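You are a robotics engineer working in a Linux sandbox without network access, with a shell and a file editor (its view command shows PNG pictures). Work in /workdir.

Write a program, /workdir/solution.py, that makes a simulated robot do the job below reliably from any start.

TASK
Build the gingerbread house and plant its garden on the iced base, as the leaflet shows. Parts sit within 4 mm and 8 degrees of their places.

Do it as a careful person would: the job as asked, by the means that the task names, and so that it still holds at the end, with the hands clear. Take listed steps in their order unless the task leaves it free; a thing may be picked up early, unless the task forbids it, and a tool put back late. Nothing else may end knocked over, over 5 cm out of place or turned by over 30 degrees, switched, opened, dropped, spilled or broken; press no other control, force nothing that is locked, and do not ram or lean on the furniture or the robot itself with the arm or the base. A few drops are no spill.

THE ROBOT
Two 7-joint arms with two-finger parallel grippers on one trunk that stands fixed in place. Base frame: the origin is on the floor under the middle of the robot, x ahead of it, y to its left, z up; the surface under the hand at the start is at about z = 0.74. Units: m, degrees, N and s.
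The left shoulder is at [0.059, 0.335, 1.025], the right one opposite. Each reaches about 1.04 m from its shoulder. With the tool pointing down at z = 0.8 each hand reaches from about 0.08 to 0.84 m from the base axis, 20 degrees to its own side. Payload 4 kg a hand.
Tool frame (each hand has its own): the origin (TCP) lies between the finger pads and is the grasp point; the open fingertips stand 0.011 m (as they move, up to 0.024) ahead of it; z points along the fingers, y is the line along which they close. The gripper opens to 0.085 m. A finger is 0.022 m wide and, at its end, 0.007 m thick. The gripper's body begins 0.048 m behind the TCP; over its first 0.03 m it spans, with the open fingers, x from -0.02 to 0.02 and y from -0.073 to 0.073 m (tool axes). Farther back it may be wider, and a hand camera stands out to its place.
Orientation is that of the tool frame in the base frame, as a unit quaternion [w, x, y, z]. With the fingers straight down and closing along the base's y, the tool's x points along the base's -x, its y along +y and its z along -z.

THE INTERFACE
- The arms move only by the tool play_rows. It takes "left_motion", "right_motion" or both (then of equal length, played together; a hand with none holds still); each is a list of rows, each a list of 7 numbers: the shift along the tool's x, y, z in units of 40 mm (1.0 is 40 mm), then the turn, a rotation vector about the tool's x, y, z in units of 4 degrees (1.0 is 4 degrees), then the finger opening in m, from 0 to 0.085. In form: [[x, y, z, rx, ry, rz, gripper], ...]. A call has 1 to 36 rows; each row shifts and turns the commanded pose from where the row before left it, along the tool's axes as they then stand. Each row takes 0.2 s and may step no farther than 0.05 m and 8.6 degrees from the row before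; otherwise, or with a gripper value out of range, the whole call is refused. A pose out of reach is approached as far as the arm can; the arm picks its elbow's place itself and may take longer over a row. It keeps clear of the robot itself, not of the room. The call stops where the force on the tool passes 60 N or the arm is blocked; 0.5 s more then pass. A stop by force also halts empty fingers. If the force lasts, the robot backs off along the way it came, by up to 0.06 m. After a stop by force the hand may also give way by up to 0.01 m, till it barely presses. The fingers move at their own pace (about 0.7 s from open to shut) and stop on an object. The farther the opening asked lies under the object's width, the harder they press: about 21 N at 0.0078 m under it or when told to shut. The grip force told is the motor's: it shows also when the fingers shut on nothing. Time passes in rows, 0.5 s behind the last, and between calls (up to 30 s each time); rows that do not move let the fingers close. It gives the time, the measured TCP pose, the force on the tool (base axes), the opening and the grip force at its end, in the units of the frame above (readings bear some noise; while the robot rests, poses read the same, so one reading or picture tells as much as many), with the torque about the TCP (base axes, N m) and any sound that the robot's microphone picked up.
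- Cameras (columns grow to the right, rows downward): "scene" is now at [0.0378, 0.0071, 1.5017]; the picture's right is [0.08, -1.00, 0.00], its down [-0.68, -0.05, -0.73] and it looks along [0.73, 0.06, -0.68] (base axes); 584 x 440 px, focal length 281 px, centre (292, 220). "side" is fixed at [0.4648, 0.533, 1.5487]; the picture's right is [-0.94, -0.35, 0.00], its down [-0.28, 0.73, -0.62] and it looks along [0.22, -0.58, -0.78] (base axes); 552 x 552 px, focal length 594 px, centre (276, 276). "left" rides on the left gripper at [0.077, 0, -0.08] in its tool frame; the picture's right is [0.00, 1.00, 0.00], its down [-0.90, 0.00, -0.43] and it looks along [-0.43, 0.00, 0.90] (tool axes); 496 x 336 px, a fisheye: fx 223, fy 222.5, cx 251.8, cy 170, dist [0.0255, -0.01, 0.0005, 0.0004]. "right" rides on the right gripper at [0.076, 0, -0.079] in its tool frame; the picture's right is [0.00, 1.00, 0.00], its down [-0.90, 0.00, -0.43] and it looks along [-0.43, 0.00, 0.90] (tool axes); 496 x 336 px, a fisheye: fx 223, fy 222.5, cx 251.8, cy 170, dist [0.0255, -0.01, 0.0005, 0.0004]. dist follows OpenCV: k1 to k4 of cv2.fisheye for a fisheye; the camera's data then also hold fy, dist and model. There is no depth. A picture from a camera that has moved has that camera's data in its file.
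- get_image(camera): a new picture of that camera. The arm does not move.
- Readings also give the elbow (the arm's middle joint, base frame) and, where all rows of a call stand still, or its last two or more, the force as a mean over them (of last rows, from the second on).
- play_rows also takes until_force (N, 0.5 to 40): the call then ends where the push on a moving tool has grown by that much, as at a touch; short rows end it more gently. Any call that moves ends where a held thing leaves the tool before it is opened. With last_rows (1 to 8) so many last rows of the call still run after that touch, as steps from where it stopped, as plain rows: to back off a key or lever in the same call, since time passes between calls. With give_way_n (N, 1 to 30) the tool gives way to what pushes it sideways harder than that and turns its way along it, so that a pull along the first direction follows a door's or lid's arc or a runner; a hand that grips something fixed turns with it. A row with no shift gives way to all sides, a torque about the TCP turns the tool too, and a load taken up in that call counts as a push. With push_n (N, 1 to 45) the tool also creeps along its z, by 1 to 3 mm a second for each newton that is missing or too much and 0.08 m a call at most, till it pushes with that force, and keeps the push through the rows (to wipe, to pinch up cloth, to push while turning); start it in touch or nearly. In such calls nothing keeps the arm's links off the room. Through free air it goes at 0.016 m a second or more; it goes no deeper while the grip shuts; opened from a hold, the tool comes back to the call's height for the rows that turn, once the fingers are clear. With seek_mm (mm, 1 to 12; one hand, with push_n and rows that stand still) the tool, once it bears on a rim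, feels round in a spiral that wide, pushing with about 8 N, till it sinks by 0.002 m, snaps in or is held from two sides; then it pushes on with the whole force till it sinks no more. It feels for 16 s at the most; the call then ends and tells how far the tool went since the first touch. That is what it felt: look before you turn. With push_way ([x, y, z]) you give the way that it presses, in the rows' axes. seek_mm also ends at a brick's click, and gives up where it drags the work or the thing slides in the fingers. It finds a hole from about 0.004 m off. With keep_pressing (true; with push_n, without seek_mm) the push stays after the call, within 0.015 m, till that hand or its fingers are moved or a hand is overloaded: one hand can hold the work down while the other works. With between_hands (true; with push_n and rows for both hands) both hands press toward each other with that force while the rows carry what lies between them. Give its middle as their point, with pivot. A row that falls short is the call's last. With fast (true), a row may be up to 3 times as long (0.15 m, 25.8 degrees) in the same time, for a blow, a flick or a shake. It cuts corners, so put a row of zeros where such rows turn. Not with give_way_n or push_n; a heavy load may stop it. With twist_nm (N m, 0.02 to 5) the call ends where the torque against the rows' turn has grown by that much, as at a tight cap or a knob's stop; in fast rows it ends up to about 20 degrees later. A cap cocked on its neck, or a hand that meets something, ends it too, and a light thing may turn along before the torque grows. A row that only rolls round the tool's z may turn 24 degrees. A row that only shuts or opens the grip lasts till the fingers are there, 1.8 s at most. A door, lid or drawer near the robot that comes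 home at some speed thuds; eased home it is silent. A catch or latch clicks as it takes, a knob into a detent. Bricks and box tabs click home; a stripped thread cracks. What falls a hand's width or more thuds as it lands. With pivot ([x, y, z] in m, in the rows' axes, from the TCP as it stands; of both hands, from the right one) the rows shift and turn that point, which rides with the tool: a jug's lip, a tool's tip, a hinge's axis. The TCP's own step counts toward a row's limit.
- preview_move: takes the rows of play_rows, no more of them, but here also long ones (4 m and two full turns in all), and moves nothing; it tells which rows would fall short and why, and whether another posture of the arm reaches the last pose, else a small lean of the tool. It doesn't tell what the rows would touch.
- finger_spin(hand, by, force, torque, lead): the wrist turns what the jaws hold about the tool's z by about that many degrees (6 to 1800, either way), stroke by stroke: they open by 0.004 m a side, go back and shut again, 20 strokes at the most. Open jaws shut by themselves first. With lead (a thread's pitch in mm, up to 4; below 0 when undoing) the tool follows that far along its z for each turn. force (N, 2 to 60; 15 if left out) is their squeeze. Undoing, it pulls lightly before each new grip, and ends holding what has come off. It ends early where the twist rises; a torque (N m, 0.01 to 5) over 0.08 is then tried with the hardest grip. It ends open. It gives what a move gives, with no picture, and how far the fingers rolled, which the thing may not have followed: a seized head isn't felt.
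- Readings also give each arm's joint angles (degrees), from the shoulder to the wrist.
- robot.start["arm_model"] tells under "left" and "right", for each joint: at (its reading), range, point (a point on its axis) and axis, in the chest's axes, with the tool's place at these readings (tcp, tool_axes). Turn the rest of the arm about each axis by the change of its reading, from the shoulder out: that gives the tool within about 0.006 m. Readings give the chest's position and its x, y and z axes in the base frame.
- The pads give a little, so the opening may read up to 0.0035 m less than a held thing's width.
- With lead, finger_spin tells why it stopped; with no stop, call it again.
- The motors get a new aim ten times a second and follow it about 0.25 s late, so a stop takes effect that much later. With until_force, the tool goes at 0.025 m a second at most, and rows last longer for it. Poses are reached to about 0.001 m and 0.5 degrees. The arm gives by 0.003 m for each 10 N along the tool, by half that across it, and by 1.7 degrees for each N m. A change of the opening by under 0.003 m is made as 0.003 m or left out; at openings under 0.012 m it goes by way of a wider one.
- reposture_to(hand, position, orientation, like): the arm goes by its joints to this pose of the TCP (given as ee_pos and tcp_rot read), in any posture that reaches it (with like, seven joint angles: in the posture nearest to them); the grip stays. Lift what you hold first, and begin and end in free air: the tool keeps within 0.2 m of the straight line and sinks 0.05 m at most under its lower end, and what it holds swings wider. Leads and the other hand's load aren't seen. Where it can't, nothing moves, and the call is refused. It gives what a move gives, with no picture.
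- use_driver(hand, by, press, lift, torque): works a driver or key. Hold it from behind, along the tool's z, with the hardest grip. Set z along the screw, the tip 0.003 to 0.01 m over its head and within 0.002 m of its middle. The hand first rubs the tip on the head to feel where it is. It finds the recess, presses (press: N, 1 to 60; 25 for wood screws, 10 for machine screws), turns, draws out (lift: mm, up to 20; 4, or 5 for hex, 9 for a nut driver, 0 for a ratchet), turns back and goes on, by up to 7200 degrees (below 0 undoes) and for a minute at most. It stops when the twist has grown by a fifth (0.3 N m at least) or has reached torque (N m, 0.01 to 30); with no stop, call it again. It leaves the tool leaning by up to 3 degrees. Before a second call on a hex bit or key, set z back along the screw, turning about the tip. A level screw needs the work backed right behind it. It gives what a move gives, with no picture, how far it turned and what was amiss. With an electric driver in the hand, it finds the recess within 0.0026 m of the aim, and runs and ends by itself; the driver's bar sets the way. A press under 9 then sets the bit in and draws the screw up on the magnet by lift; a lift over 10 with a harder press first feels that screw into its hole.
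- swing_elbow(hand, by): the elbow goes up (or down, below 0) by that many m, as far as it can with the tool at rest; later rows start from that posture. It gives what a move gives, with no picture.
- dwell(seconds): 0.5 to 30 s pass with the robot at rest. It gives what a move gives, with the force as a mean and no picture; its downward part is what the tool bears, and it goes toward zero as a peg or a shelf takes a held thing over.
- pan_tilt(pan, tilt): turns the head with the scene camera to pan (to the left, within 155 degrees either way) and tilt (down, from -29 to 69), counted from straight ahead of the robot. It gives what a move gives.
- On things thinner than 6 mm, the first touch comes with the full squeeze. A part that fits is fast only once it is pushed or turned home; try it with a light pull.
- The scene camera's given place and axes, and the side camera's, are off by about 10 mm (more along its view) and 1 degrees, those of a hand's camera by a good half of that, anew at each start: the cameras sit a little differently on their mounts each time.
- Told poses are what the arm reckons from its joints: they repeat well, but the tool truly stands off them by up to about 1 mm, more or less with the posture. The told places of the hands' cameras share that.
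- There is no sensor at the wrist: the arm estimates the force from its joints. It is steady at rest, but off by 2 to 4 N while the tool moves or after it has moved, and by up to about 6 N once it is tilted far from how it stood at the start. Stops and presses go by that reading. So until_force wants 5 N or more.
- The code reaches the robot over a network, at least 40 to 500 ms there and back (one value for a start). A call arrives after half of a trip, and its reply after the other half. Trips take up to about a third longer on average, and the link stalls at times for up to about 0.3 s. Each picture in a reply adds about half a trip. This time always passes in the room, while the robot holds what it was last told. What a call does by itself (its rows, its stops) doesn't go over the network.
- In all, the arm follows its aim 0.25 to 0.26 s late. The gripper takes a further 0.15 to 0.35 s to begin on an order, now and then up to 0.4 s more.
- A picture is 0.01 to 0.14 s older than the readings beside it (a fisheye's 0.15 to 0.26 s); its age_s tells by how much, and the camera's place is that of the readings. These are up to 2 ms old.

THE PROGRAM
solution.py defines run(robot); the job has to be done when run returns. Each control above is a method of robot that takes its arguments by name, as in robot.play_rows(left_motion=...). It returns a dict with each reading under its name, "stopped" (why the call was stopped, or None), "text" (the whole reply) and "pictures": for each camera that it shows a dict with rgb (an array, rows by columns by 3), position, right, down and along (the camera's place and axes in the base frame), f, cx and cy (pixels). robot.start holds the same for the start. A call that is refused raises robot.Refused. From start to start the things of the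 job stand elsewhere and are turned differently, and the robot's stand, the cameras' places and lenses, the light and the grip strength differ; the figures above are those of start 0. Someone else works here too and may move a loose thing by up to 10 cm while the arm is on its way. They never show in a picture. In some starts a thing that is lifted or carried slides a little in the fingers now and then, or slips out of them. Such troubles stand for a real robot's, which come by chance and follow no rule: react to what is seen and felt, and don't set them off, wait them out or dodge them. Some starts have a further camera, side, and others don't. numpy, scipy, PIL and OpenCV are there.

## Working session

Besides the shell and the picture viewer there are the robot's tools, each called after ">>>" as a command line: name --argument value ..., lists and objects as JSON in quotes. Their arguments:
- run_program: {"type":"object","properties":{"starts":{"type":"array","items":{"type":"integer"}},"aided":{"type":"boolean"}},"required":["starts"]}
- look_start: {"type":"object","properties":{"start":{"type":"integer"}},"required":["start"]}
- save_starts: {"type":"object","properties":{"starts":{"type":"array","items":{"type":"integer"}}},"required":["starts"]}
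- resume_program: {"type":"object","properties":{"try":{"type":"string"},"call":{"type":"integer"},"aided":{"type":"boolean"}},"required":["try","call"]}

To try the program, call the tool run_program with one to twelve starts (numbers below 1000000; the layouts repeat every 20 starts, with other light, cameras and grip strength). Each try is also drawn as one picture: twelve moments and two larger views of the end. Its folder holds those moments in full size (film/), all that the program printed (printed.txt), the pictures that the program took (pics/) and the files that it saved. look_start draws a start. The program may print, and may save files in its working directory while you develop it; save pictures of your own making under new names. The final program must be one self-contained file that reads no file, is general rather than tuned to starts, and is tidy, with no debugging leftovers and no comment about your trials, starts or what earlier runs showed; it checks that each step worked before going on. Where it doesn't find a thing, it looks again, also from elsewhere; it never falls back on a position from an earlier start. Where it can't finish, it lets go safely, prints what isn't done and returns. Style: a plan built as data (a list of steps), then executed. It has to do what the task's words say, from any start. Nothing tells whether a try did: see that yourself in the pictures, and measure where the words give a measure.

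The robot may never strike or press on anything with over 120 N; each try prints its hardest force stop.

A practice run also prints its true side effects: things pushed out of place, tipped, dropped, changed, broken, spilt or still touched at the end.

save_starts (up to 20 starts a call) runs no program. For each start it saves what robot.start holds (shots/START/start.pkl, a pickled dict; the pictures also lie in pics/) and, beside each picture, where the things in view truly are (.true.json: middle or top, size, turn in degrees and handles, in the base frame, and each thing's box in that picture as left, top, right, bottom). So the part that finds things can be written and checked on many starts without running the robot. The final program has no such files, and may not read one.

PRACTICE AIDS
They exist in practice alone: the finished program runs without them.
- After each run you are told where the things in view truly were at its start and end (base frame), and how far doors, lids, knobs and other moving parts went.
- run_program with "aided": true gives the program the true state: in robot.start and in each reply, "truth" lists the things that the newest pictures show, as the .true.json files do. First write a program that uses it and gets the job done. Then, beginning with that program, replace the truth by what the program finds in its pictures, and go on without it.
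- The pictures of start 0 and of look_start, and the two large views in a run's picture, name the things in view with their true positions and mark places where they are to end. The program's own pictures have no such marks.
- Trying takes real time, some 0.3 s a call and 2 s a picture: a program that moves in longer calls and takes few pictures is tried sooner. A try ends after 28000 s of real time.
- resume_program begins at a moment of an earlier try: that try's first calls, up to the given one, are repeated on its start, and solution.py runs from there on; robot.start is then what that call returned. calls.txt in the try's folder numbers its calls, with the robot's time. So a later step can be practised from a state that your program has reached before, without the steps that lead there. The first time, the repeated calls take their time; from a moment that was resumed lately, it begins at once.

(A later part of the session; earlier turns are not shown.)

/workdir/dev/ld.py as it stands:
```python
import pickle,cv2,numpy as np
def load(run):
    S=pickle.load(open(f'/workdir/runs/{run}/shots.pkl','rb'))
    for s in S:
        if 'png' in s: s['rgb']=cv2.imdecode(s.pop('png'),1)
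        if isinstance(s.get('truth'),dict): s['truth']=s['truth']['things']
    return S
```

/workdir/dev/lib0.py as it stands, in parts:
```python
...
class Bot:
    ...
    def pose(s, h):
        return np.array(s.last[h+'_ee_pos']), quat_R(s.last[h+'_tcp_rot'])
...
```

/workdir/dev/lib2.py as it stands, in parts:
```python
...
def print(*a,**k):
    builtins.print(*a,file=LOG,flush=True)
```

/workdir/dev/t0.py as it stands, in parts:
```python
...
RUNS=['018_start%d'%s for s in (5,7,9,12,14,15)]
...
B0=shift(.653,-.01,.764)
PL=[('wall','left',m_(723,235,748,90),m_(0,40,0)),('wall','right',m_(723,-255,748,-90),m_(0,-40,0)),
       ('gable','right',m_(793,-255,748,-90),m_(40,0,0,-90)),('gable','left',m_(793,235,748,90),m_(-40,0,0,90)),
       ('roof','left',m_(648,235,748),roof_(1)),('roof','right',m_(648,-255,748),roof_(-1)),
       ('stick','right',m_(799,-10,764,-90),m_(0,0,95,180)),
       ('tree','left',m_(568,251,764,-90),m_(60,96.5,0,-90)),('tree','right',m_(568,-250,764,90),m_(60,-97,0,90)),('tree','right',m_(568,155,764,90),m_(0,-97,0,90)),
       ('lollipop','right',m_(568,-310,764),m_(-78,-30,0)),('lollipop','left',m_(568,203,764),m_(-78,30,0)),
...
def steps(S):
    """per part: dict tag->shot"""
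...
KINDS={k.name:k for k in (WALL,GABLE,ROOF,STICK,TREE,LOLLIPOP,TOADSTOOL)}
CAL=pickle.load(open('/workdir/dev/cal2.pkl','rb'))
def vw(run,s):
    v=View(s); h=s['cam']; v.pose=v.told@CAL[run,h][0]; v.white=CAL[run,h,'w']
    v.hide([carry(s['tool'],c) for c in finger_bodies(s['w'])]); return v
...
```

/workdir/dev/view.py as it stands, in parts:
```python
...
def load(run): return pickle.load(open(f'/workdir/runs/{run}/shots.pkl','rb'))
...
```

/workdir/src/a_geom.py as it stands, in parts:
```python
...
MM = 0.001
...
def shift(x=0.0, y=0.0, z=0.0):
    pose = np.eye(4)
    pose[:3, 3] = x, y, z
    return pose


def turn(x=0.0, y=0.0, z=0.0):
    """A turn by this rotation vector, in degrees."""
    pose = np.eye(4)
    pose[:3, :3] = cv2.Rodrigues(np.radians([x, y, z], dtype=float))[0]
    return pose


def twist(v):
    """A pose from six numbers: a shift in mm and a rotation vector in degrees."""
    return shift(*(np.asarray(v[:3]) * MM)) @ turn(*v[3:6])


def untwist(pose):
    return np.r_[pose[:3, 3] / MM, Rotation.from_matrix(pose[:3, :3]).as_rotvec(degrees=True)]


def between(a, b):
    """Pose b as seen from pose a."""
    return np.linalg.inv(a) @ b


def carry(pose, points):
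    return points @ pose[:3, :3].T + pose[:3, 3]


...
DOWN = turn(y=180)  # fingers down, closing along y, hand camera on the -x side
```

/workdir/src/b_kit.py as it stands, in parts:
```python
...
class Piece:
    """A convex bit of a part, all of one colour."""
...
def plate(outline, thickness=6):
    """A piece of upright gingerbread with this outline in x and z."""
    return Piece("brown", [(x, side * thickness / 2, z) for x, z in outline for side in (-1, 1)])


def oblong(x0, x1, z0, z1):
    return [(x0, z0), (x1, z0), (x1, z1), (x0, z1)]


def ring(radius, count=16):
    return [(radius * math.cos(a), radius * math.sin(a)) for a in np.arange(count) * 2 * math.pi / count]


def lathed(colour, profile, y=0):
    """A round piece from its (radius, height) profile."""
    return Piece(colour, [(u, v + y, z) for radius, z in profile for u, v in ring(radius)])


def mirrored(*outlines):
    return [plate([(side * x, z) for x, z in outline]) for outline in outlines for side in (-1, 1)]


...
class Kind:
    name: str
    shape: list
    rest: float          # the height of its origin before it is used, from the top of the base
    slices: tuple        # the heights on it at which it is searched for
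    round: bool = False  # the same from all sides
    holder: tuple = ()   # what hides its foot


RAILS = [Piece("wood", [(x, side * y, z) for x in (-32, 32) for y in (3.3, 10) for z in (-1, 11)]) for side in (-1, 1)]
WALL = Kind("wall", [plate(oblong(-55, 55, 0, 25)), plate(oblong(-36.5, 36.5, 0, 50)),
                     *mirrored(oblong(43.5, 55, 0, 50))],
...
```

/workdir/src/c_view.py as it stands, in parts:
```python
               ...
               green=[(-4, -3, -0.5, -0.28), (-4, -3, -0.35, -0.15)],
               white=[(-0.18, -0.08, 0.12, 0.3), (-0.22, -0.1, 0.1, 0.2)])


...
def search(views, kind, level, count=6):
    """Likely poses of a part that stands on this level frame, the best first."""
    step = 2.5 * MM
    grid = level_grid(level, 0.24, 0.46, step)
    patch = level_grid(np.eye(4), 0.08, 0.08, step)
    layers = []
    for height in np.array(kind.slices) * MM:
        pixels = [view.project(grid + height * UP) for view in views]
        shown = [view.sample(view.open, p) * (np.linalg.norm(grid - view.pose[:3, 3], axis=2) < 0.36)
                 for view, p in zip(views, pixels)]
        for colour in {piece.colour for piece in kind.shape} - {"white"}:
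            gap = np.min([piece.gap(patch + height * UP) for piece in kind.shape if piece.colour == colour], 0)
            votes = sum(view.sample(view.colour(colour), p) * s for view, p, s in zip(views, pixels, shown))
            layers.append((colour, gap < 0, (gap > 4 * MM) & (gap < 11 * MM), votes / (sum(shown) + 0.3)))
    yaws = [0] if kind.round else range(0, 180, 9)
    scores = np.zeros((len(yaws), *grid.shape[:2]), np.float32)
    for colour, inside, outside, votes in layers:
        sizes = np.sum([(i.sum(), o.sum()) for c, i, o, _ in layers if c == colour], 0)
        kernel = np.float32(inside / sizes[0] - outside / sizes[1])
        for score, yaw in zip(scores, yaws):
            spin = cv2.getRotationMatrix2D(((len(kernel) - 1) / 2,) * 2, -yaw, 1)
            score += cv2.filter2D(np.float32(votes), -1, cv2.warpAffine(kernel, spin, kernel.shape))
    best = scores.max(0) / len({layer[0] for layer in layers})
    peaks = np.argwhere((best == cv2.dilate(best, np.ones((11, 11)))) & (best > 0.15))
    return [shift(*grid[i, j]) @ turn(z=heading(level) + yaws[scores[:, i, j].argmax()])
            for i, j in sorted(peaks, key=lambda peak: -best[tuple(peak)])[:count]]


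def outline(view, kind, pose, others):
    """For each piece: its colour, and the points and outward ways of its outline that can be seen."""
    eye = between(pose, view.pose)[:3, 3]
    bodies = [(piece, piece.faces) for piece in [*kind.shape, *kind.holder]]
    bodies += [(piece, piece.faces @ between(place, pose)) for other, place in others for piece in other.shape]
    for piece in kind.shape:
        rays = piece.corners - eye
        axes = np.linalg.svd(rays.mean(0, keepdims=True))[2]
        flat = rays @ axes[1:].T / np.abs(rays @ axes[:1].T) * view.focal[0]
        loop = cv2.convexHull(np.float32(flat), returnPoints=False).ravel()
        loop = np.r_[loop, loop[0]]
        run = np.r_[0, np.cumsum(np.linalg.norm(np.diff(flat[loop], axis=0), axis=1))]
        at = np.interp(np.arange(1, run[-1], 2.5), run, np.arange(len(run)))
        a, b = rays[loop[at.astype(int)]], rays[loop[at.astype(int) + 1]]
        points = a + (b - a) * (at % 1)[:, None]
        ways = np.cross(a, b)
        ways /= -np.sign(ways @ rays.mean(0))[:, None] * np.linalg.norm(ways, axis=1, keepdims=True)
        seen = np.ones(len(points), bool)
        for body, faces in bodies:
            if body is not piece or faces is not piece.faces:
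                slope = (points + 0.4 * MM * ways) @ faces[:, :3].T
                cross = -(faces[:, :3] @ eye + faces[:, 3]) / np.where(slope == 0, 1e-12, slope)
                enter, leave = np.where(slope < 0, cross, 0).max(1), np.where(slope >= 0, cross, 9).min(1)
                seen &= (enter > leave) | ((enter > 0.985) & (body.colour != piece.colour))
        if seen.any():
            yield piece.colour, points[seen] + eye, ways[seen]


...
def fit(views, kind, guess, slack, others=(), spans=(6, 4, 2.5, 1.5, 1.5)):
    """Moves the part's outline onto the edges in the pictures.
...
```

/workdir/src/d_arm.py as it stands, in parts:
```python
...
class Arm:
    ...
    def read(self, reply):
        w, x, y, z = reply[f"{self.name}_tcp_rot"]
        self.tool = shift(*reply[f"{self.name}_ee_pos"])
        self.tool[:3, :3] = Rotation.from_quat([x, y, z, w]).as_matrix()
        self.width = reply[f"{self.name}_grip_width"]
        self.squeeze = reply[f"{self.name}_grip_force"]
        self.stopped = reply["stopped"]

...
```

```bash
cd /workdir; python3 - <<'E'
p='src/b_kit.py'
t=open(p).read()
a=t.index("WALL = Kind(")
t=t[:a]+'''WALL = Kind("wall", [plate(oblong(-54.5, 54.5, 0, 25)), plate(oblong(-36.5, 36.5, 0, 50)),
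                     *mirrored(oblong(43.5, 54.5, 0, 50))],
            rest=-16, slices=(20, 44, 58), holder=RAILS)
GABLE = Kind("gable", [plate([(-54.5, 26), (54.5, 26), (54.5, 49.5), (0, 87.5), (-54.5, 49.5)]),
                       plate(oblong(-36.5, 36.5, 0, 50)),
                       *mirrored(oblong(43.5, 54.5, 0, 49.5), [(50, 45), (60.2, 56), (66, 52.7), (54.5, 37.5)])],
             rest=-16, slices=(20, 44, 72), holder=RAILS)
ROOF = Kind("roof", [plate(oblong(-32.2, 32.2, 0, 5), 109.5),
                     lathed("red", [(9, 5), (9, 15), (7.5, 20), (5, 24)]),
                     *[lathed("white", [(6.5, 5), (5.5, 7), (3, 8)], y) for y in (-33, 33)]],
            rest=-16, slices=(4, 16))
STICK = Kind("stick", [Piece(("red", "white")[k % 2], [(x, *yz) for x in (10 * k - 55, 10 * k - 45) for yz in ring(6)])
                       for k in range(11)],
             rest=0, slices=(2,))
TREE = Kind("tree", [lathed("green", [(10.3, 3), (8, 18.5), (4.8, 33), (0.7, 45.7)])],
            rest=0, slices=(10, 22), round=True)
LOLLIPOP = Kind("lollipop", [lathed("orange", [(10 * math.sin(a), 36 + 10 * math.cos(a))
                                               for a in np.linspace(0.2, 2.94, 9)])],
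                rest=0, slices=(36,), round=True)
TOADSTOOL = Kind("toadstool", [lathed("red", [(9.7, 12), (11.5, 15.5), (10.5, 20.5), (8.3, 25), (3.5, 28)])],
                 rest=0, slices=(19,), round=True)
'''
open(p,'w').write(t)
E
cat > dev/t5.py <<'E'
from t0 import *
for run in RUNS:
    S=load(run); V=[vw(run,s) for s in S if s['tag']=='survey']; b=CAL[run,'left'][1]; t=time.time(); print(run)
    for k,K in KINDS.items():
        level=shift(*b[:3,3])@shift(z=K.rest*MM); out=[]
        for P in search(V,K,level):
            near=sorted(V,key=lambda v:np.linalg.norm(v.pose[:2,3]-P[:2,3]))[:4]
            f=fit(near,K,P,[6,6,1.5,1,1,8*(not K.round)+.1])
            d=[(np.linalg.norm((f.pose-T)[:2,3])*1000,np.linalg.norm((P-T)[:2,3])*1000) for kk,h,T,Q in PL if kk==k]
            out.append(('%.2f/%d'%(f.share,f.points))+(' e%.1f<%.0f'%min(d) if min(d)[0]<12 else ' X(%.2f,%.2f)'%tuple(f.pose[:2,3])))
        print('  ',k,' | '.join(out))
    print('   t',round(time.time()-t,1))
E
cd dev; python3 t5.py
```

```text
018_start5
   wall 0.87/374 e0.7<1 | 0.90/367 e1.0<1 | 0.28/339 X(0.66,0.23) | 0.29/341 X(0.66,-0.25) | 0.15/323 X(0.81,-0.26) | 0.11/332 X(0.81,0.24)
   gable 0.37/371 X(0.72,-0.26) | 0.34/381 X(0.72,0.23) | 0.80/331 e1.1<2 | 0.81/344 e0.9<3 | 0.09/383 X(0.66,0.23) | 0.08/372 X(0.66,-0.26)
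   roof 0.89/561 e0.4<1 | 0.87/596 e0.9<1 | 0.04/315 X(0.57,-0.19) | 0.05/346 X(0.57,0.30) | 0.27/458 X(0.82,0.23) | 0.25/456 X(0.82,-0.26)
   stick 0.67/334 e1.3<2 | 0.51/329 X(0.80,-0.03) | 0.47/333 X(0.80,0.01) | 0.38/333 X(0.80,-0.05) | 0.37/345 X(0.80,0.03) | 0.30/390 X(0.80,0.05)
   tree 0.96/51 e1.1<1 | 0.98/51 e1.7<1 | 1.00/50 e1.0<1
   lollipop 1.00/47 e1.0<1 | 1.00/48 e1.4<1
   toadstool 0.90/50 e0.7<1 | 0.78/49 e1.5<1 | 0.65/93 X(0.65,0.23) | 0.68/94 X(0.65,-0.26) | 0.37/43 X(0.79,-0.02) | 0.41/46 X(0.79,-0.00)
   t 4.0
018_start7
   wall 0.89/357 e0.9<1 | 0.87/351 e0.7<1 | 0.27/326 X(0.66,0.23) | 0.27/324 X(0.66,-0.25) | 0.15/311 X(0.81,0.25) | 0.13/299 X(0.81,-0.26)
   gable 0.39/343 X(0.72,-0.26) | 0.34/354 X(0.72,0.24) | 0.84/299 e1.0<3 | 0.84/315 e1.1<2 | 0.09/374 X(0.67,0.23) | 0.09/367 X(0.66,-0.26)
   roof 0.88/591 e0.5<1 | 0.81/550 e0.4<1 | 0.04/301 X(0.57,-0.18) | 0.03/312 X(0.57,0.30) | 0.25/428 X(0.82,0.24) | 0.24/428 X(0.82,-0.26)
   stick 0.71/291 e2.1<1 | 0.51/295 X(0.80,0.01) | 0.50/298 X(0.80,-0.03) | 0.38/318 X(0.80,0.03) | 0.36/319 X(0.80,-0.05) | 0.31/377 X(0.80,0.05)
   tree 0.98/48 e1.3<2 | 1.00/48 e1.1<1 | 0.98/47 e0.9<1
   lollipop 1.00/44 e0.9<1 | 1.00/46 e0.8<2
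   toadstool 0.79/47 e1.0<2 | 0.85/47 e0.2<1 | 0.74/90 X(0.65,-0.25) | 0.67/93 X(0.65,0.24) | 0.39/41 X(0.79,-0.00) | 0.37/52 X(0.79,0.02)
   t 4.1
018_start9
   wall 0.87/346 e1.5<1 | 0.86/369 e1.4<1 | 0.29/326 X(0.66,-0.25) | 0.27/338 X(0.66,0.23) | 0.14/337 X(0.81,0.25) | 0.20/320 X(0.81,-0.26)
   gable 0.37/347 X(0.72,-0.25) | 0.35/376 X(0.72,0.24) | 0.79/343 e1.1<2 | 0.84/318 e1.8<2 | 0.09/360 X(0.66,-0.25) | 0.08/379 X(0.66,0.23)
   roof 0.91/584 e1.4<1 | 0.85/591 e1.0<1 | 0.04/338 X(0.57,-0.19) | 0.03/317 X(0.57,0.30) | 0.22/452 X(0.82,0.24) | 0.27/421 X(0.82,-0.25)
   stick 0.67/312 e1.8<3 | 0.51/305 X(0.80,0.01) | 0.50/321 X(0.80,-0.03) | 0.37/314 X(0.80,0.03) | 0.37/334 X(0.80,-0.05) | 0.28/383 X(0.80,0.05)
   tree 0.98/47 e1.8<1 | 0.98/50 e0.4<1 | 0.98/50 e0.6<1
   lollipop 1.00/44 e2.1<1 | 1.00/48 e0.2<1
   toadstool 0.89/47 e1.7<1 | 0.78/49 e0.3<1 | 0.76/90 X(0.65,-0.25) | 0.60/93 X(0.65,0.24) | 0.37/41 X(0.79,0.00) | 0.41/41 X(0.79,-0.02)
   t 4.0
018_start12
   wall 0.77/356 e1.6<0 | 0.84/336 e0.6<0 | 0.25/319 X(0.66,0.23) | 0.18/331 X(0.81,-0.27) | 0.16/292 X(0.81,0.25) | 0.29/337 X(0.66,-0.26)
   gable 0.40/362 X(0.72,-0.26) | 0.35/341 X(0.72,0.23) | 0.75/326 e1.4<4 | 0.78/307 e0.9<3 | 0.13/429 X(0.66,0.23) | 0.16/356 X(0.64,0.23)
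   roof 0.86/575 e1.0<0 | 0.82/539 e1.3<0 | 0.04/314 X(0.57,0.30) | 0.06/317 X(0.57,-0.19) | 0.28/407 X(0.82,0.23) | 0.08/461 X(0.80,-0.06)
   stick 0.68/287 e1.9<1 | 0.48/304 X(0.80,-0.03) | 0.50/284 X(0.80,0.01) | 0.36/331 X(0.80,-0.05) | 0.36/291 X(0.80,0.03) | 0.26/388 X(0.80,-0.07)
   tree 0.98/46 e1.3<1 | 1.00/46 e0.9<0 | 1.00/49 e1.4<0
   lollipop 1.00/45 e1.2<1 | 1.00/46 e1.5<3
   toadstool 0.80/46 e1.2<2 | 0.88/49 e1.3<0 | 0.79/89 X(0.65,0.23) | 0.75/93 X(0.65,-0.26) | 0.29/63 X(0.90,-0.04) | 0.41/41 X(0.79,-0.00)
   t 4.1
018_start14
   wall 0.87/341 e0.5<0 | 0.89/354 e1.8<2 | 0.29/325 X(0.66,-0.26) | 0.27/315 X(0.66,0.23) | 0.18/291 X(0.81,0.25) | 0.15/306 X(0.81,-0.27)
   gable 0.37/355 X(0.72,-0.26) | 0.34/343 X(0.72,0.23) | 0.82/303 e0.6<3 | 0.83/317 e2.3<0 | 0.19/428 X(0.66,0.23) | 0.08/439 X(0.66,-0.25)
   roof 0.94/588 e1.1<0 | 0.82/575 e0.6<0 | 0.04/311 X(0.57,0.30) | 0.04/342 X(0.57,-0.19) | 0.24/425 X(0.82,-0.26) | 0.29/410 X(0.82,0.23)
   stick 0.65/287 e1.5<1 | 0.48/290 X(0.80,-0.03) | 0.46/292 X(0.80,0.01) | 0.37/317 X(0.80,-0.05) | 0.32/309 X(0.80,0.03) | 0.28/377 X(0.80,-0.07)
   tree 0.96/48 e0.1<0 | 0.98/46 e1.3<1 | 1.00/47 e0.8<0
   lollipop 1.00/45 e0.2<0 | 1.00/45 e1.1<1
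   toadstool 0.85/47 e0.3<0 | 0.80/46 e1.3<2 | 0.78/89 X(0.65,0.23) | 0.73/91 X(0.65,-0.25) | 0.35/43 X(0.79,-0.02) | 0.40/40 X(0.79,-0.00)
   t 4.1
018_start15
   wall 0.87/334 e1.3<1 | 0.81/350 e1.2<2 | 0.25/326 X(0.66,0.23) | 0.24/324 X(0.66,-0.25) | 0.11/315 X(0.81,0.24) | 0.17/319 X(0.81,-0.26)
   gable 0.36/342 X(0.72,0.23) | 0.35/355 X(0.72,-0.26) | 0.73/328 e1.0<4 | 0.84/314 e1.6<2 | 0.21/437 X(0.66,0.23) | 0.17/363 X(0.64,-0.25)
   roof 0.68/584 e0.8<2 | 0.67/582 e1.2<3 | 0.06/310 X(0.57,0.30) | 0.05/356 X(0.57,-0.19) | 0.23/419 X(0.82,0.23) | 0.24/423 X(0.82,-0.26)
   stick 0.53/295 e1.7<0 | 0.41/310 X(0.80,0.01) | 0.39/285 X(0.80,-0.03) | 0.32/326 X(0.80,0.03) | 0.27/302 X(0.80,-0.05) | 0.22/375 X(0.80,0.05)
   tree 0.98/46 e0.5<1 | 0.98/47 e0.6<1 | 0.98/47 e2.1<2
   lollipop 1.00/45 e0.6<1 | 1.00/44 e2.2<2
   toadstool 0.83/47 e1.5<2 | 0.76/46 e1.0<2 | 0.67/91 X(0.65,-0.25) | 0.33/92 X(0.65,0.24) | 0.39/41 X(0.79,-0.02) | 0.40/40 X(0.79,-0.00)
   t 4.0
```

```bash
cd /workdir; python3 - <<'E'
p='src/b_kit.py'
t=open(p).read()
t=t.replace('''                     lathed("red", [(9, 5), (9, 15), (7.5, 20), (5, 24)]),
                     *[lathed("white", [(6.5, 5), (5.5, 7), (3, 8)], y) for y in (-33, 33)]],
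''','''                     lathed("red", [(9, 5), (9, 15), (7.5, 20), (5, 24)])],
''')
a=t.index('STICK = Kind('); b=t.index("TREE = Kind(")
t=t[:a]+'''BANDS = [Piece(("red", "white")[k % 2], [(x, *yz) for x in (10 * k - 55, 10 * k - 45) for yz in ring(6)])
         for k in range(11)]
STICK = Kind("stick", BANDS[::2], rest=0, slices=(2,), cover=BANDS[1::2])
'''+t[b:]
t=t.replace("holder=RAILS","cover=RAILS").replace("    holder: tuple = ()   # what hides its foot","    cover: tuple = ()    # pale pieces and holders, which only hide some of its outline")
t=t.replace('''def lathed(colour, profile, y=0):''','''def lathed(colour, profile):''').replace("[(u, v + y, z) for radius, z in profile for u, v in ring(radius)]","[(x, y, z) for radius, z in profile for x, y in ring(radius)]")
open(p,'w').write(t)
p='src/c_view.py'
t=open(p).read()
t=t.replace("kind.holder","kind.cover").replace(''' - {"white"}''','').replace(''',
               white=[(-0.18, -0.08, 0.12, 0.3), (-0.22, -0.1, 0.1, 0.2)])''',')')
open(p,'w').write(t)
E
cat > dev/t6.py <<'E'
from t0 import *
import collections
R=collections.defaultdict(list)
CZ=dict(wall=25,gable=44.25,roof=11.5,stick=0,tree=16,lollipop=16,toadstool=7)
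TN=dict(lollipop='lolli',toadstool='toad')
def terr(k,s,P,off):
    c=carry(P,np.array([0,0,CZ[k]*MM]))-off
    x=min([x for x in s['truth'] if TN.get(k,k) in x['name']],key=lambda x:np.linalg.norm(x['centre']-c))
    return P[:3,:3].T@(c-x['centre'])*1000
GR=dict(wall=(45,0,0),gable=(68,12,0),roof=(31,0,0),stick=(0,25,23.5),tree=(26.5,0,0),lollipop=(36,-15,12),toadstool=(30,0,0))
rng=np.random.default_rng(0)
for run in RUNS:
    S=load(run); st=steps(S); done=[]
    for (k,h,T,Q),d in zip(PL,st):
        K=KINDS[k]; b=CAL[run,h][1]; off=b[:3,3]-B0[:3,3]; T=shift(*off)@T; V={t:vw(run,s) for t,s in d.items()}
        def rec(stage,f,e): R[k,stage].append((*e,f.share,f.points))
        if not(k=='roof' and run in RUNS[:3]):
            g=T@twist(rng.normal(0,1,6)*[1.5,1.5,0,0,0,1.5*(not K.round)]); sl=[5,5,.5,.3,.3,5*(not K.round)+.01]
            for stage,vs in(('1 look12',('look1','look2')),('2 +around',('look1','look2','around')),('3 around',('around',))):
                f=fit([V[t] for t in vs],K,g,sl); rec(stage,f,untwist(between(T,f.pose)))
        if k=='stick' and run[-1] in '59' and run[-2]=='t': continue
        z,lean,back=GR[k]; G=shift(z=z*MM)@DOWN@turn(y=lean)@shift(z=-back*MM); H=d['over']['tool']@np.linalg.inv(G)
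        others=[(KINDS[kk],b@q) for kk,q in done]
        f=fit([V['over']],K,H,[2,.4,2,.5,2,.5] if k!='roof' else [2,.4,2,.5,2,2],others,spans=(4,2.5,1.5,1.5)); e=untwist(between(H,f.pose)); e[:3]=terr(k,d['over'],f.pose,off); rec('4 over',f,e)
        f=fit([V['left'],V['left2']],K,b@Q,[3,3,3,2,2,3*(not K.round)+.01],others,spans=(4,2.5,1.5,1.5)); e=untwist(between(b@Q,f.pose)); e[:3]=terr(k,d['left'],f.pose,off); rec('5 left',f,e)
        done.append((k,Q))
    F=[vw(run,s) for s in S if s['tag']=='final']; b=CAL[run,'left'][1]; off=b[:3,3]-B0[:3,3]
    for i,(k,Q) in enumerate(done):
        K=KINDS[k]; f=fit(F,K,b@Q,[3,3,3,2,2,3*(not K.round)+.01],[(KINDS[kk],b@q) for j,(kk,q) in enumerate(done) if j!=i],spans=(4,2.5,1.5,1.5))
        e=untwist(between(b@Q,f.pose)); e[:3]=terr(k,S[-1],f.pose,off); R[k,'6 final'].append((*e,f.share,f.points))
np.set_printoptions(precision=1,suppress=True,linewidth=200,floatmode='fixed')
for k in sorted(R):
    a=np.array(R[k]); print('%-10s%-10s'%k,'mean',a[:,:6].mean(0),'max',np.abs(a[:,:6]).max(0),'share %.2f-%.2f n %d-%d'%(a[:,6].min(),a[:,6].max(),a[:,7].min(),a[:,7].max()))
E
cd dev; python3 t6.py
```

```text
gable     1 look12   mean [-0.1  0.0 -0.1 -0.1 -0.1 -0.1] max [1.0 1.4 1.5 0.4 0.4 0.4] share 0.53-0.93 n 194-228
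gable     2 +around  mean [-0.1  0.0 -0.2 -0.1 -0.2 -0.1] max [0.9 1.4 1.6 0.6 0.6 0.3] share 0.57-0.93 n 313-432
gable     3 around   mean [-0.3  0.1 -0.1 -0.1 -0.0 -0.0] max [1.0 1.5 0.3 0.6 0.2 0.3] share 0.74-0.96 n 113-256
gable     4 over     mean [-0.3  0.1 -0.1 -0.1  0.2 -0.0] max [1.0 1.3 2.3 0.5 1.4 0.4] share 0.90-0.98 n 71-134
gable     5 left     mean [-0.5  0.2  0.2  0.1 -0.2  0.0] max [1.5 1.3 3.0 1.5 1.0 0.4] share 0.82-0.95 n 134-209
gable     6 final    mean [-0.0 -0.0 -0.0 -0.2 -0.0 -0.1] max [0.8 1.0 1.2 1.0 0.6 0.5] share 0.61-0.83 n 113-150
lollipop  1 look12   mean [-0.3  0.0  0.1  0.0 -0.0 -0.0] max [1.2 0.8 0.8 0.0 0.0 0.0] share 0.77-1.00 n 61-71
lollipop  2 +around  mean [-0.3 -0.1 -0.1  0.0 -0.0 -0.0] max [1.0 1.0 0.6 0.0 0.0 0.0] share 0.77-1.00 n 103-120
lollipop  3 around   mean [-0.3  0.2 -0.1  0.0 -0.0 -0.0] max [1.2 0.9 0.1 0.0 0.0 0.0] share 0.70-1.00 n 42-50
lollipop  4 over     mean [ 0.8  0.3 -1.0 -0.1  0.5 -0.0] max [1.9 1.4 2.1 0.5 1.0 0.0] share 0.50-0.75 n 20-29
lollipop  5 left     mean [0.5 0.5 0.3 0.1 0.3 0.0] max [1.8 1.2 1.7 0.4 0.6 0.0] share 0.63-0.97 n 60-69
lollipop  6 final    mean [-0.5  0.4  2.0 -0.0 -0.0  0.0] max [1.6 1.1 2.8 0.4 0.3 0.0] share 0.78-0.97 n 127-138
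roof      1 look12   mean [ 1.0  0.0 -0.0  0.0  0.3 -0.6] max [4.6 3.1 1.2 0.2 0.4 2.8] share 0.06-0.95 n 326-386
roof      2 +around  mean [ 1.1  0.3  0.4 -0.0  0.5 -0.5] max [4.7 3.8 0.8 0.1 0.8 2.6] share 0.08-0.95 n 478-619
roof      3 around   mean [ 1.9  0.5 -0.1 -0.1  0.2 -0.6] max [5.9 4.0 0.5 0.3 0.4 3.3] share 0.07-0.96 n 150-233
roof      4 over     mean [-0.5  0.2  0.2  0.1  0.4 -0.1] max [1.6 1.1 1.4 0.4 1.0 0.7] share 0.67-0.99 n 105-185
roof      5 left     mean [ 0.0 -0.1 -2.1  0.3 -0.1 -0.0] max [1.6 1.3 3.3 1.2 1.1 1.2] share 0.64-0.92 n 268-319
roof      6 final    mean [ 0.8 -0.2 -0.6  0.1  2.1 -0.1] max [1.5 1.2 1.8 0.9 3.8 0.6] share 0.54-0.77 n 493-613
stick     1 look12   mean [-0.2  0.4 -0.2  0.0 -0.0 -0.2] max [0.7 1.9 0.5 0.0 0.1 0.4] share 0.65-0.92 n 156-186
stick     2 +around  mean [-0.2  0.2 -0.3  0.0 -0.0  0.1] max [0.8 1.0 0.5 0.0 0.0 0.4] share 0.65-0.89 n 279-339
stick     3 around   mean [-0.2  0.1 -0.1 -0.0  0.0  0.1] max [1.1 0.8 0.3 0.0 0.1 0.3] share 0.82-0.88 n 119-154
stick     4 over     mean [-0.5 -0.1 -0.4  0.0  0.6 -0.3] max [1.0 0.7 0.6 0.0 0.8 0.4] share 0.71-0.91 n 78-93
stick     5 left     mean [-0.9 -0.2 -1.2  0.3 -0.3 -0.2] max [1.1 0.5 2.5 0.4 0.8 0.7] share 0.66-0.92 n 136-146
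stick     6 final    mean [ 0.1  0.4 -1.0 -0.0 -0.2 -0.3] max [0.7 0.6 2.3 0.5 0.5 0.9] share 0.56-0.72 n 517-539
toadstool 1 look12   mean [-0.2  0.3 -0.1  0.0 -0.0  0.0] max [0.9 1.5 0.5 0.0 0.0 0.0] share 0.84-0.95 n 66-75
toadstool 2 +around  mean [-0.2  0.3 -0.1 -0.0 -0.0 -0.0] max [0.8 0.9 0.5 0.0 0.0 0.0] share 0.82-0.93 n 113-131
toadstool 3 around   mean [-0.2  0.3  0.0 -0.0 -0.0 -0.0] max [1.3 0.8 0.1 0.0 0.0 0.0] share 0.71-0.94 n 47-57
toadstool 4 over     mean [-0.2 -0.2  0.3 -0.0 -0.2  0.0] max [1.3 0.6 3.2 0.3 0.8 0.0] share 0.54-1.00 n 24-32
toadstool 5 left     mean [ 0.1 -0.1 -0.6  0.2 -0.2  0.0] max [1.4 0.5 1.8 0.7 0.6 0.0] share 0.64-0.96 n 64-72
toadstool 6 final    mean [ 0.5 -0.2  0.5  0.1 -0.0  0.0] max [1.3 1.5 1.5 0.7 0.3 0.0] share 0.67-0.92 n 119-138
tree      1 look12   mean [-0.2  0.1  0.2 -0.0 -0.1 -0.0] max [0.9 0.6 0.6 0.1 0.1 0.0] share 0.82-0.98 n 77-89
tree      2 +around  mean [-0.4  0.2 -0.1 -0.0 -0.0  0.0] max [1.4 0.9 0.4 0.2 0.1 0.0] share 0.78-0.93 n 140-169
tree      3 around   mean [-0.9  0.2  0.0  0.0  0.0  0.0] max [1.8 1.2 0.2 0.2 0.1 0.0] share 0.76-1.00 n 63-81
tree      4 over     mean [-1.4  0.1  0.2 -0.0  0.3 -0.0] max [2.4 0.8 1.5 0.4 1.0 0.0] share 0.74-0.96 n 46-58
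tree      5 left     mean [-0.2  0.1  0.1 -0.2 -0.0 -0.0] max [1.6 1.1 1.4 0.6 0.8 0.0] share 0.88-1.00 n 75-86
tree      6 final    mean [ 0.2  0.4  0.7 -0.2 -0.4 -0.0] max [1.5 2.1 2.0 1.1 1.7 0.0] share 0.75-0.95 n 112-139
wall      1 look12   mean [ 0.4  0.1  0.6  0.0 -0.1 -0.0] max [1.0 1.0 2.0 0.6 0.3 0.4] share 0.68-0.96 n 212-290
wall      2 +around  mean [ 0.3  0.2  0.8 -0.1 -0.0 -0.1] max [1.2 1.3 2.5 0.3 0.3 0.5] share 0.66-0.93 n 364-516
wall      3 around   mean [ 0.4  0.3  0.0 -0.1  0.0 -0.0] max [1.5 1.5 0.1 0.3 0.1 0.5] share 0.65-0.87 n 150-272
wall      4 over     mean [-0.2  0.2  0.3 -0.0 -0.1 -0.0] max [1.1 1.0 1.4 0.8 0.9 0.5] share 0.84-0.96 n 76-141
wall      5 left     mean [ 0.1 -0.1 -1.3 -0.1 -0.1  0.1] max [1.6 0.6 4.0 0.8 1.6 0.4] share 0.78-0.96 n 218-311
wall      6 final    mean [ 1.1 -0.5 -0.7 -0.1 -0.4 -0.3] max [2.5 3.2 5.3 1.7 1.3 2.5] share 0.66-0.96 n 44-68
```

```bash
cd /workdir && ls -la . src dev
```

```text
.:
total 80
drwxr-xr-x  9 agent agent  4096 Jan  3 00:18 .
drwxr-xr-x 22 root  root   4096 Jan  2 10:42 ..
drwxr-xr-x  2 agent agent  4096 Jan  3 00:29 dev
drwxr-xr-x  2 agent agent  4096 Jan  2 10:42 pics
drwxr-xr-x 57 agent agent  4096 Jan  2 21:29 runs
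drwxr-xr-x 22 agent agent  4096 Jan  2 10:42 shots
-rw-r--r--  1 agent agent  7800 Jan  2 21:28 solution.py
drwxr-xr-x  2 agent agent  4096 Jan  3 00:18 src
drwxr-xr-x  3 agent agent  4096 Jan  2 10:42 start0
-rw-r--r--  1 agent agent 29388 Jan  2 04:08 truth_all.txt
drwxr-xr-x  2 agent agent  4096 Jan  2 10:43 v

dev:
total 288
drwxr-xr-x 2 agent agent   4096 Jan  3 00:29 .
drwxr-xr-x 9 agent agent   4096 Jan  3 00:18 ..
-rw-r--r-- 1 agent agent   2076 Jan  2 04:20 ba1.py
-rw-r--r-- 1 agent agent   4138 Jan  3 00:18 cal.pkl
-rw-r--r-- 1 agent agent   4812 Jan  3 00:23 cal2.pkl
-rw-r--r-- 1 agent agent    296 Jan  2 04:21 cal3_left.npy
-rw-r--r-- 1 agent agent    296 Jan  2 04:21 cal3_right.npy
-rw-r--r-- 1 agent agent   4911 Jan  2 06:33 col.py
-rw-r--r-- 1 agent agent    701 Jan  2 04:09 e1.py
-rw-r--r-- 1 agent agent    880 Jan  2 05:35 e10.py
-rw-r--r-- 1 agent agent   4013 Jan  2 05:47 e11.py
-rw-r--r-- 1 agent agent   1816 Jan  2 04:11 e2.py
-rw-r--r-- 1 agent agent   1514 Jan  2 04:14 e3.py
-rw-r--r-- 1 agent agent   1173 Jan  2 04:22 e4.py
-rw-r--r-- 1 agent agent   3405 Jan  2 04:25 e5.py
-rw-r--r-- 1 agent agent    980 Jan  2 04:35 e6.py
-rw-r--r-- 1 agent agent   3364 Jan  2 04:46 e7.py
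-rw-r--r-- 1 agent agent   3399 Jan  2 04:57 e8.py
-rw-r--r-- 1 agent agent   1586 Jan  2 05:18 e9.py
-rw-r--r-- 1 agent agent   1051 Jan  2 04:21 g1.py
-rw-r--r-- 1 agent agent    579 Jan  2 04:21 g2.py
-rw-r--r-- 1 agent agent    274 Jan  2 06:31 ld.py
-rw-r--r-- 1 agent agent   2838 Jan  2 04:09 lib0.py
-rw-r--r-- 1 agent agent   3341 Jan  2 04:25 lib1.py
-rw-r--r-- 1 agent agent    102 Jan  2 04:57 lib2.py
-rw-r--r-- 1 agent agent   1034 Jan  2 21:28 r1.py
-rw-r--r-- 1 agent agent 129844 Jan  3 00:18 res.pkl
-rw-r--r-- 1 agent agent    409 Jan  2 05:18 res.py
-rw-r--r-- 1 agent agent    978 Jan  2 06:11 surv.py
-rw-r--r-- 1 agent agent   2419 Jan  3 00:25 t0.py
-rw-r--r-- 1 agent agent   1547 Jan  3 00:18 t1.py
-rw-r--r-- 1 agent agent   2525 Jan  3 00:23 t2.py
-rw-r--r-- 1 agent agent    829 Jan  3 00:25 t3.py
-rw-r--r-- 1 agent agent   2618 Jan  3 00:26 t4.py
-rw-r--r-- 1 agent agent    743 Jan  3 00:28 t5.py
-rw-r--r-- 1 agent agent   2530 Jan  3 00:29 t6.py
-rw-r--r-- 1 agent agent    954 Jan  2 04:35 trav.py
-rw-r--r-- 1 agent agent   2222 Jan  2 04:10 view.py

src:
total 40
drwxr-xr-x 2 agent agent  4096 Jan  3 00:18 .
drwxr-xr-x 9 agent agent  4096 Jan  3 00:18 ..
-rw-r--r-- 1 agent agent  1577 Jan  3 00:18 a_geom.py
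-rw-r--r-- 1 agent agent  3566 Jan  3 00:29 b_kit.py
-rw-r--r-- 1 agent agent 14309 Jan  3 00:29 c_view.py
-rw-r--r-- 1 agent agent  5893 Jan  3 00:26 d_arm.py
```

```bash
cd /workdir && cat src/a_geom.py src/b_kit.py
```

```text
import itertools
import math
from dataclasses import dataclass, field

import cv2
import numpy as np
from scipy.optimize import least_squares
from scipy.spatial import ConvexHull
from scipy.spatial.transform import Rotation

MM = 0.001
UP = np.array([0.0, 0.0, 1.0])


class Trouble(Exception):
    """A step cannot be carried on with."""


# ---------------------------------------------------------------- poses (4 x 4 matrices)

def shift(x=0.0, y=0.0, z=0.0):
    pose = np.eye(4)
    pose[:3, 3] = x, y, z
    return pose


def turn(x=0.0, y=0.0, z=0.0):
    """A turn by this rotation vector, in degrees."""
    pose = np.eye(4)
    pose[:3, :3] = cv2.Rodrigues(np.radians([x, y, z], dtype=float))[0]
    return pose


def twist(v):
    """A pose from six numbers: a shift in mm and a rotation vector in degrees."""
    return shift(*(np.asarray(v[:3]) * MM)) @ turn(*v[3:6])


def untwist(pose):
    return np.r_[pose[:3, 3] / MM, Rotation.from_matrix(pose[:3, :3]).as_rotvec(degrees=True)]


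def between(a, b):
    """Pose b as seen from pose a."""
    return np.linalg.inv(a) @ b


def carry(pose, points):
    return points @ pose[:3, :3].T + pose[:3, 3]


def raised(pose, height):
    return shift(z=height) @ pose


def swung(pose, pivot, rotation):
    """The pose turned about a point by a rotation vector (degrees, base axes)."""
    return shift(*pivot) @ turn(*rotation) @ shift(*-pivot) @ pose


def heading(pose):
    return math.degrees(math.atan2(pose[1, 0], pose[0, 0]))


DOWN = turn(y=180)  # fingers down, closing along y, hand camera on the -x side


# ---------------------------------------------------------------- the kit (mm unless scaled by MM)

TABLE = 0.74
BASE_SIZE = np.array([190, 240]) * MM
# The base's frame lies in the middle of its top, with x along the ridge of the house.
TREE_HOLES = [(60, 96.5), (60, -97), (0, -97)]
LOLLIPOP_HOLES = [(-78, -30), (-78, 30)]
TOADSTOOL_HOLES = [(-20, 96.5), (-70, -90)]
HOLES = np.array([(x, y, 0) for x, y in TREE_HOLES + LOLLIPOP_HOLES + TOADSTOOL_HOLES]) * MM


class Piece:
    """A convex bit of a part, all of one colour."""

    def __init__(self, colour, corners):
        self.colour = colour
        self.corners = np.array(corners, float) * MM
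        self.faces = np.unique(ConvexHull(self.corners).equations.round(7), axis=0)

    def gap(self, points):
        """About how far the points lie outside the piece."""
        return (points @ self.faces[:, :3].T + self.faces[:, 3]).max(-1)


def plate(outline, thickness=6):
    """A piece of upright gingerbread with this outline in x and z."""
    return Piece("brown", [(x, side * thickness / 2, z) for x, z in outline for side in (-1, 1)])


def oblong(x0, x1, z0, z1):
    return [(x0, z0), (x1, z0), (x1, z1), (x0, z1)]


def ring(radius, count=16):
    return [(radius * math.cos(a), radius * math.sin(a)) for a in np.arange(count) * 2 * math.pi / count]


def lathed(colour, profile):
    """A round piece from its (radius, height) profile."""
    return Piece(colour, [(x, y, z) for radius, z in profile for x, y in ring(radius)])


def mirrored(*outlines):
    return [plate([(side * x, z) for x, z in outline]) for outline in outlines for side in (-1, 1)]


@dataclass(eq=False)
class Kind:
    name: str
    shape: list
    rest: float          # the height of its origin before it is used, from the top of the base
    slices: tuple        # the heights on it at which it is searched for
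    round: bool = False  # the same from all sides
    cover: tuple = ()    # pale pieces and holders, which only hide some of its outline


RAILS = [Piece("wood", [(x, side * y, z) for x in (-32, 32) for y in (3.3, 10) for z in (-1, 11)]) for side in (-1, 1)]
WALL = Kind("wall", [plate(oblong(-54.5, 54.5, 0, 25)), plate(oblong(-36.5, 36.5, 0, 50)),
                     *mirrored(oblong(43.5, 54.5, 0, 50))],
            rest=-16, slices=(20, 44, 58), cover=RAILS)
GABLE = Kind("gable", [plate([(-54.5, 26), (54.5, 26), (54.5, 49.5), (0, 87.5), (-54.5, 49.5)]),
                       plate(oblong(-36.5, 36.5, 0, 50)),
                       *mirrored(oblong(43.5, 54.5, 0, 49.5), [(50, 45), (60.2, 56), (66, 52.7), (54.5, 37.5)])],
             rest=-16, slices=(20, 44, 72), cover=RAILS)
ROOF = Kind("roof", [plate(oblong(-32.2, 32.2, 0, 5), 109.5),
                     lathed("red", [(9, 5), (9, 15), (7.5, 20), (5, 24)])],
            rest=-16, slices=(4, 16))
BANDS = [Piece(("red", "white")[k % 2], [(x, *yz) for x in (10 * k - 55, 10 * k - 45) for yz in ring(6)])
         for k in range(11)]
STICK = Kind("stick", BANDS[::2], rest=0, slices=(2,), cover=BANDS[1::2])
TREE = Kind("tree", [lathed("green", [(10.3, 3), (8, 18.5), (4.8, 33), (0.7, 45.7)])],
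            rest=0, slices=(10, 22), round=True)
LOLLIPOP = Kind("lollipop", [lathed("orange", [(10 * math.sin(a), 36 + 10 * math.cos(a))
                                               for a in np.linspace(0.2, 2.94, 9)])],
                rest=0, slices=(36,), round=True)
TOADSTOOL = Kind("toadstool", [lathed("red", [(9.7, 12), (11.5, 15.5), (10.5, 20.5), (8.3, 25), (3.5, 28)])],
                 rest=0, slices=(19,), round=True)
```

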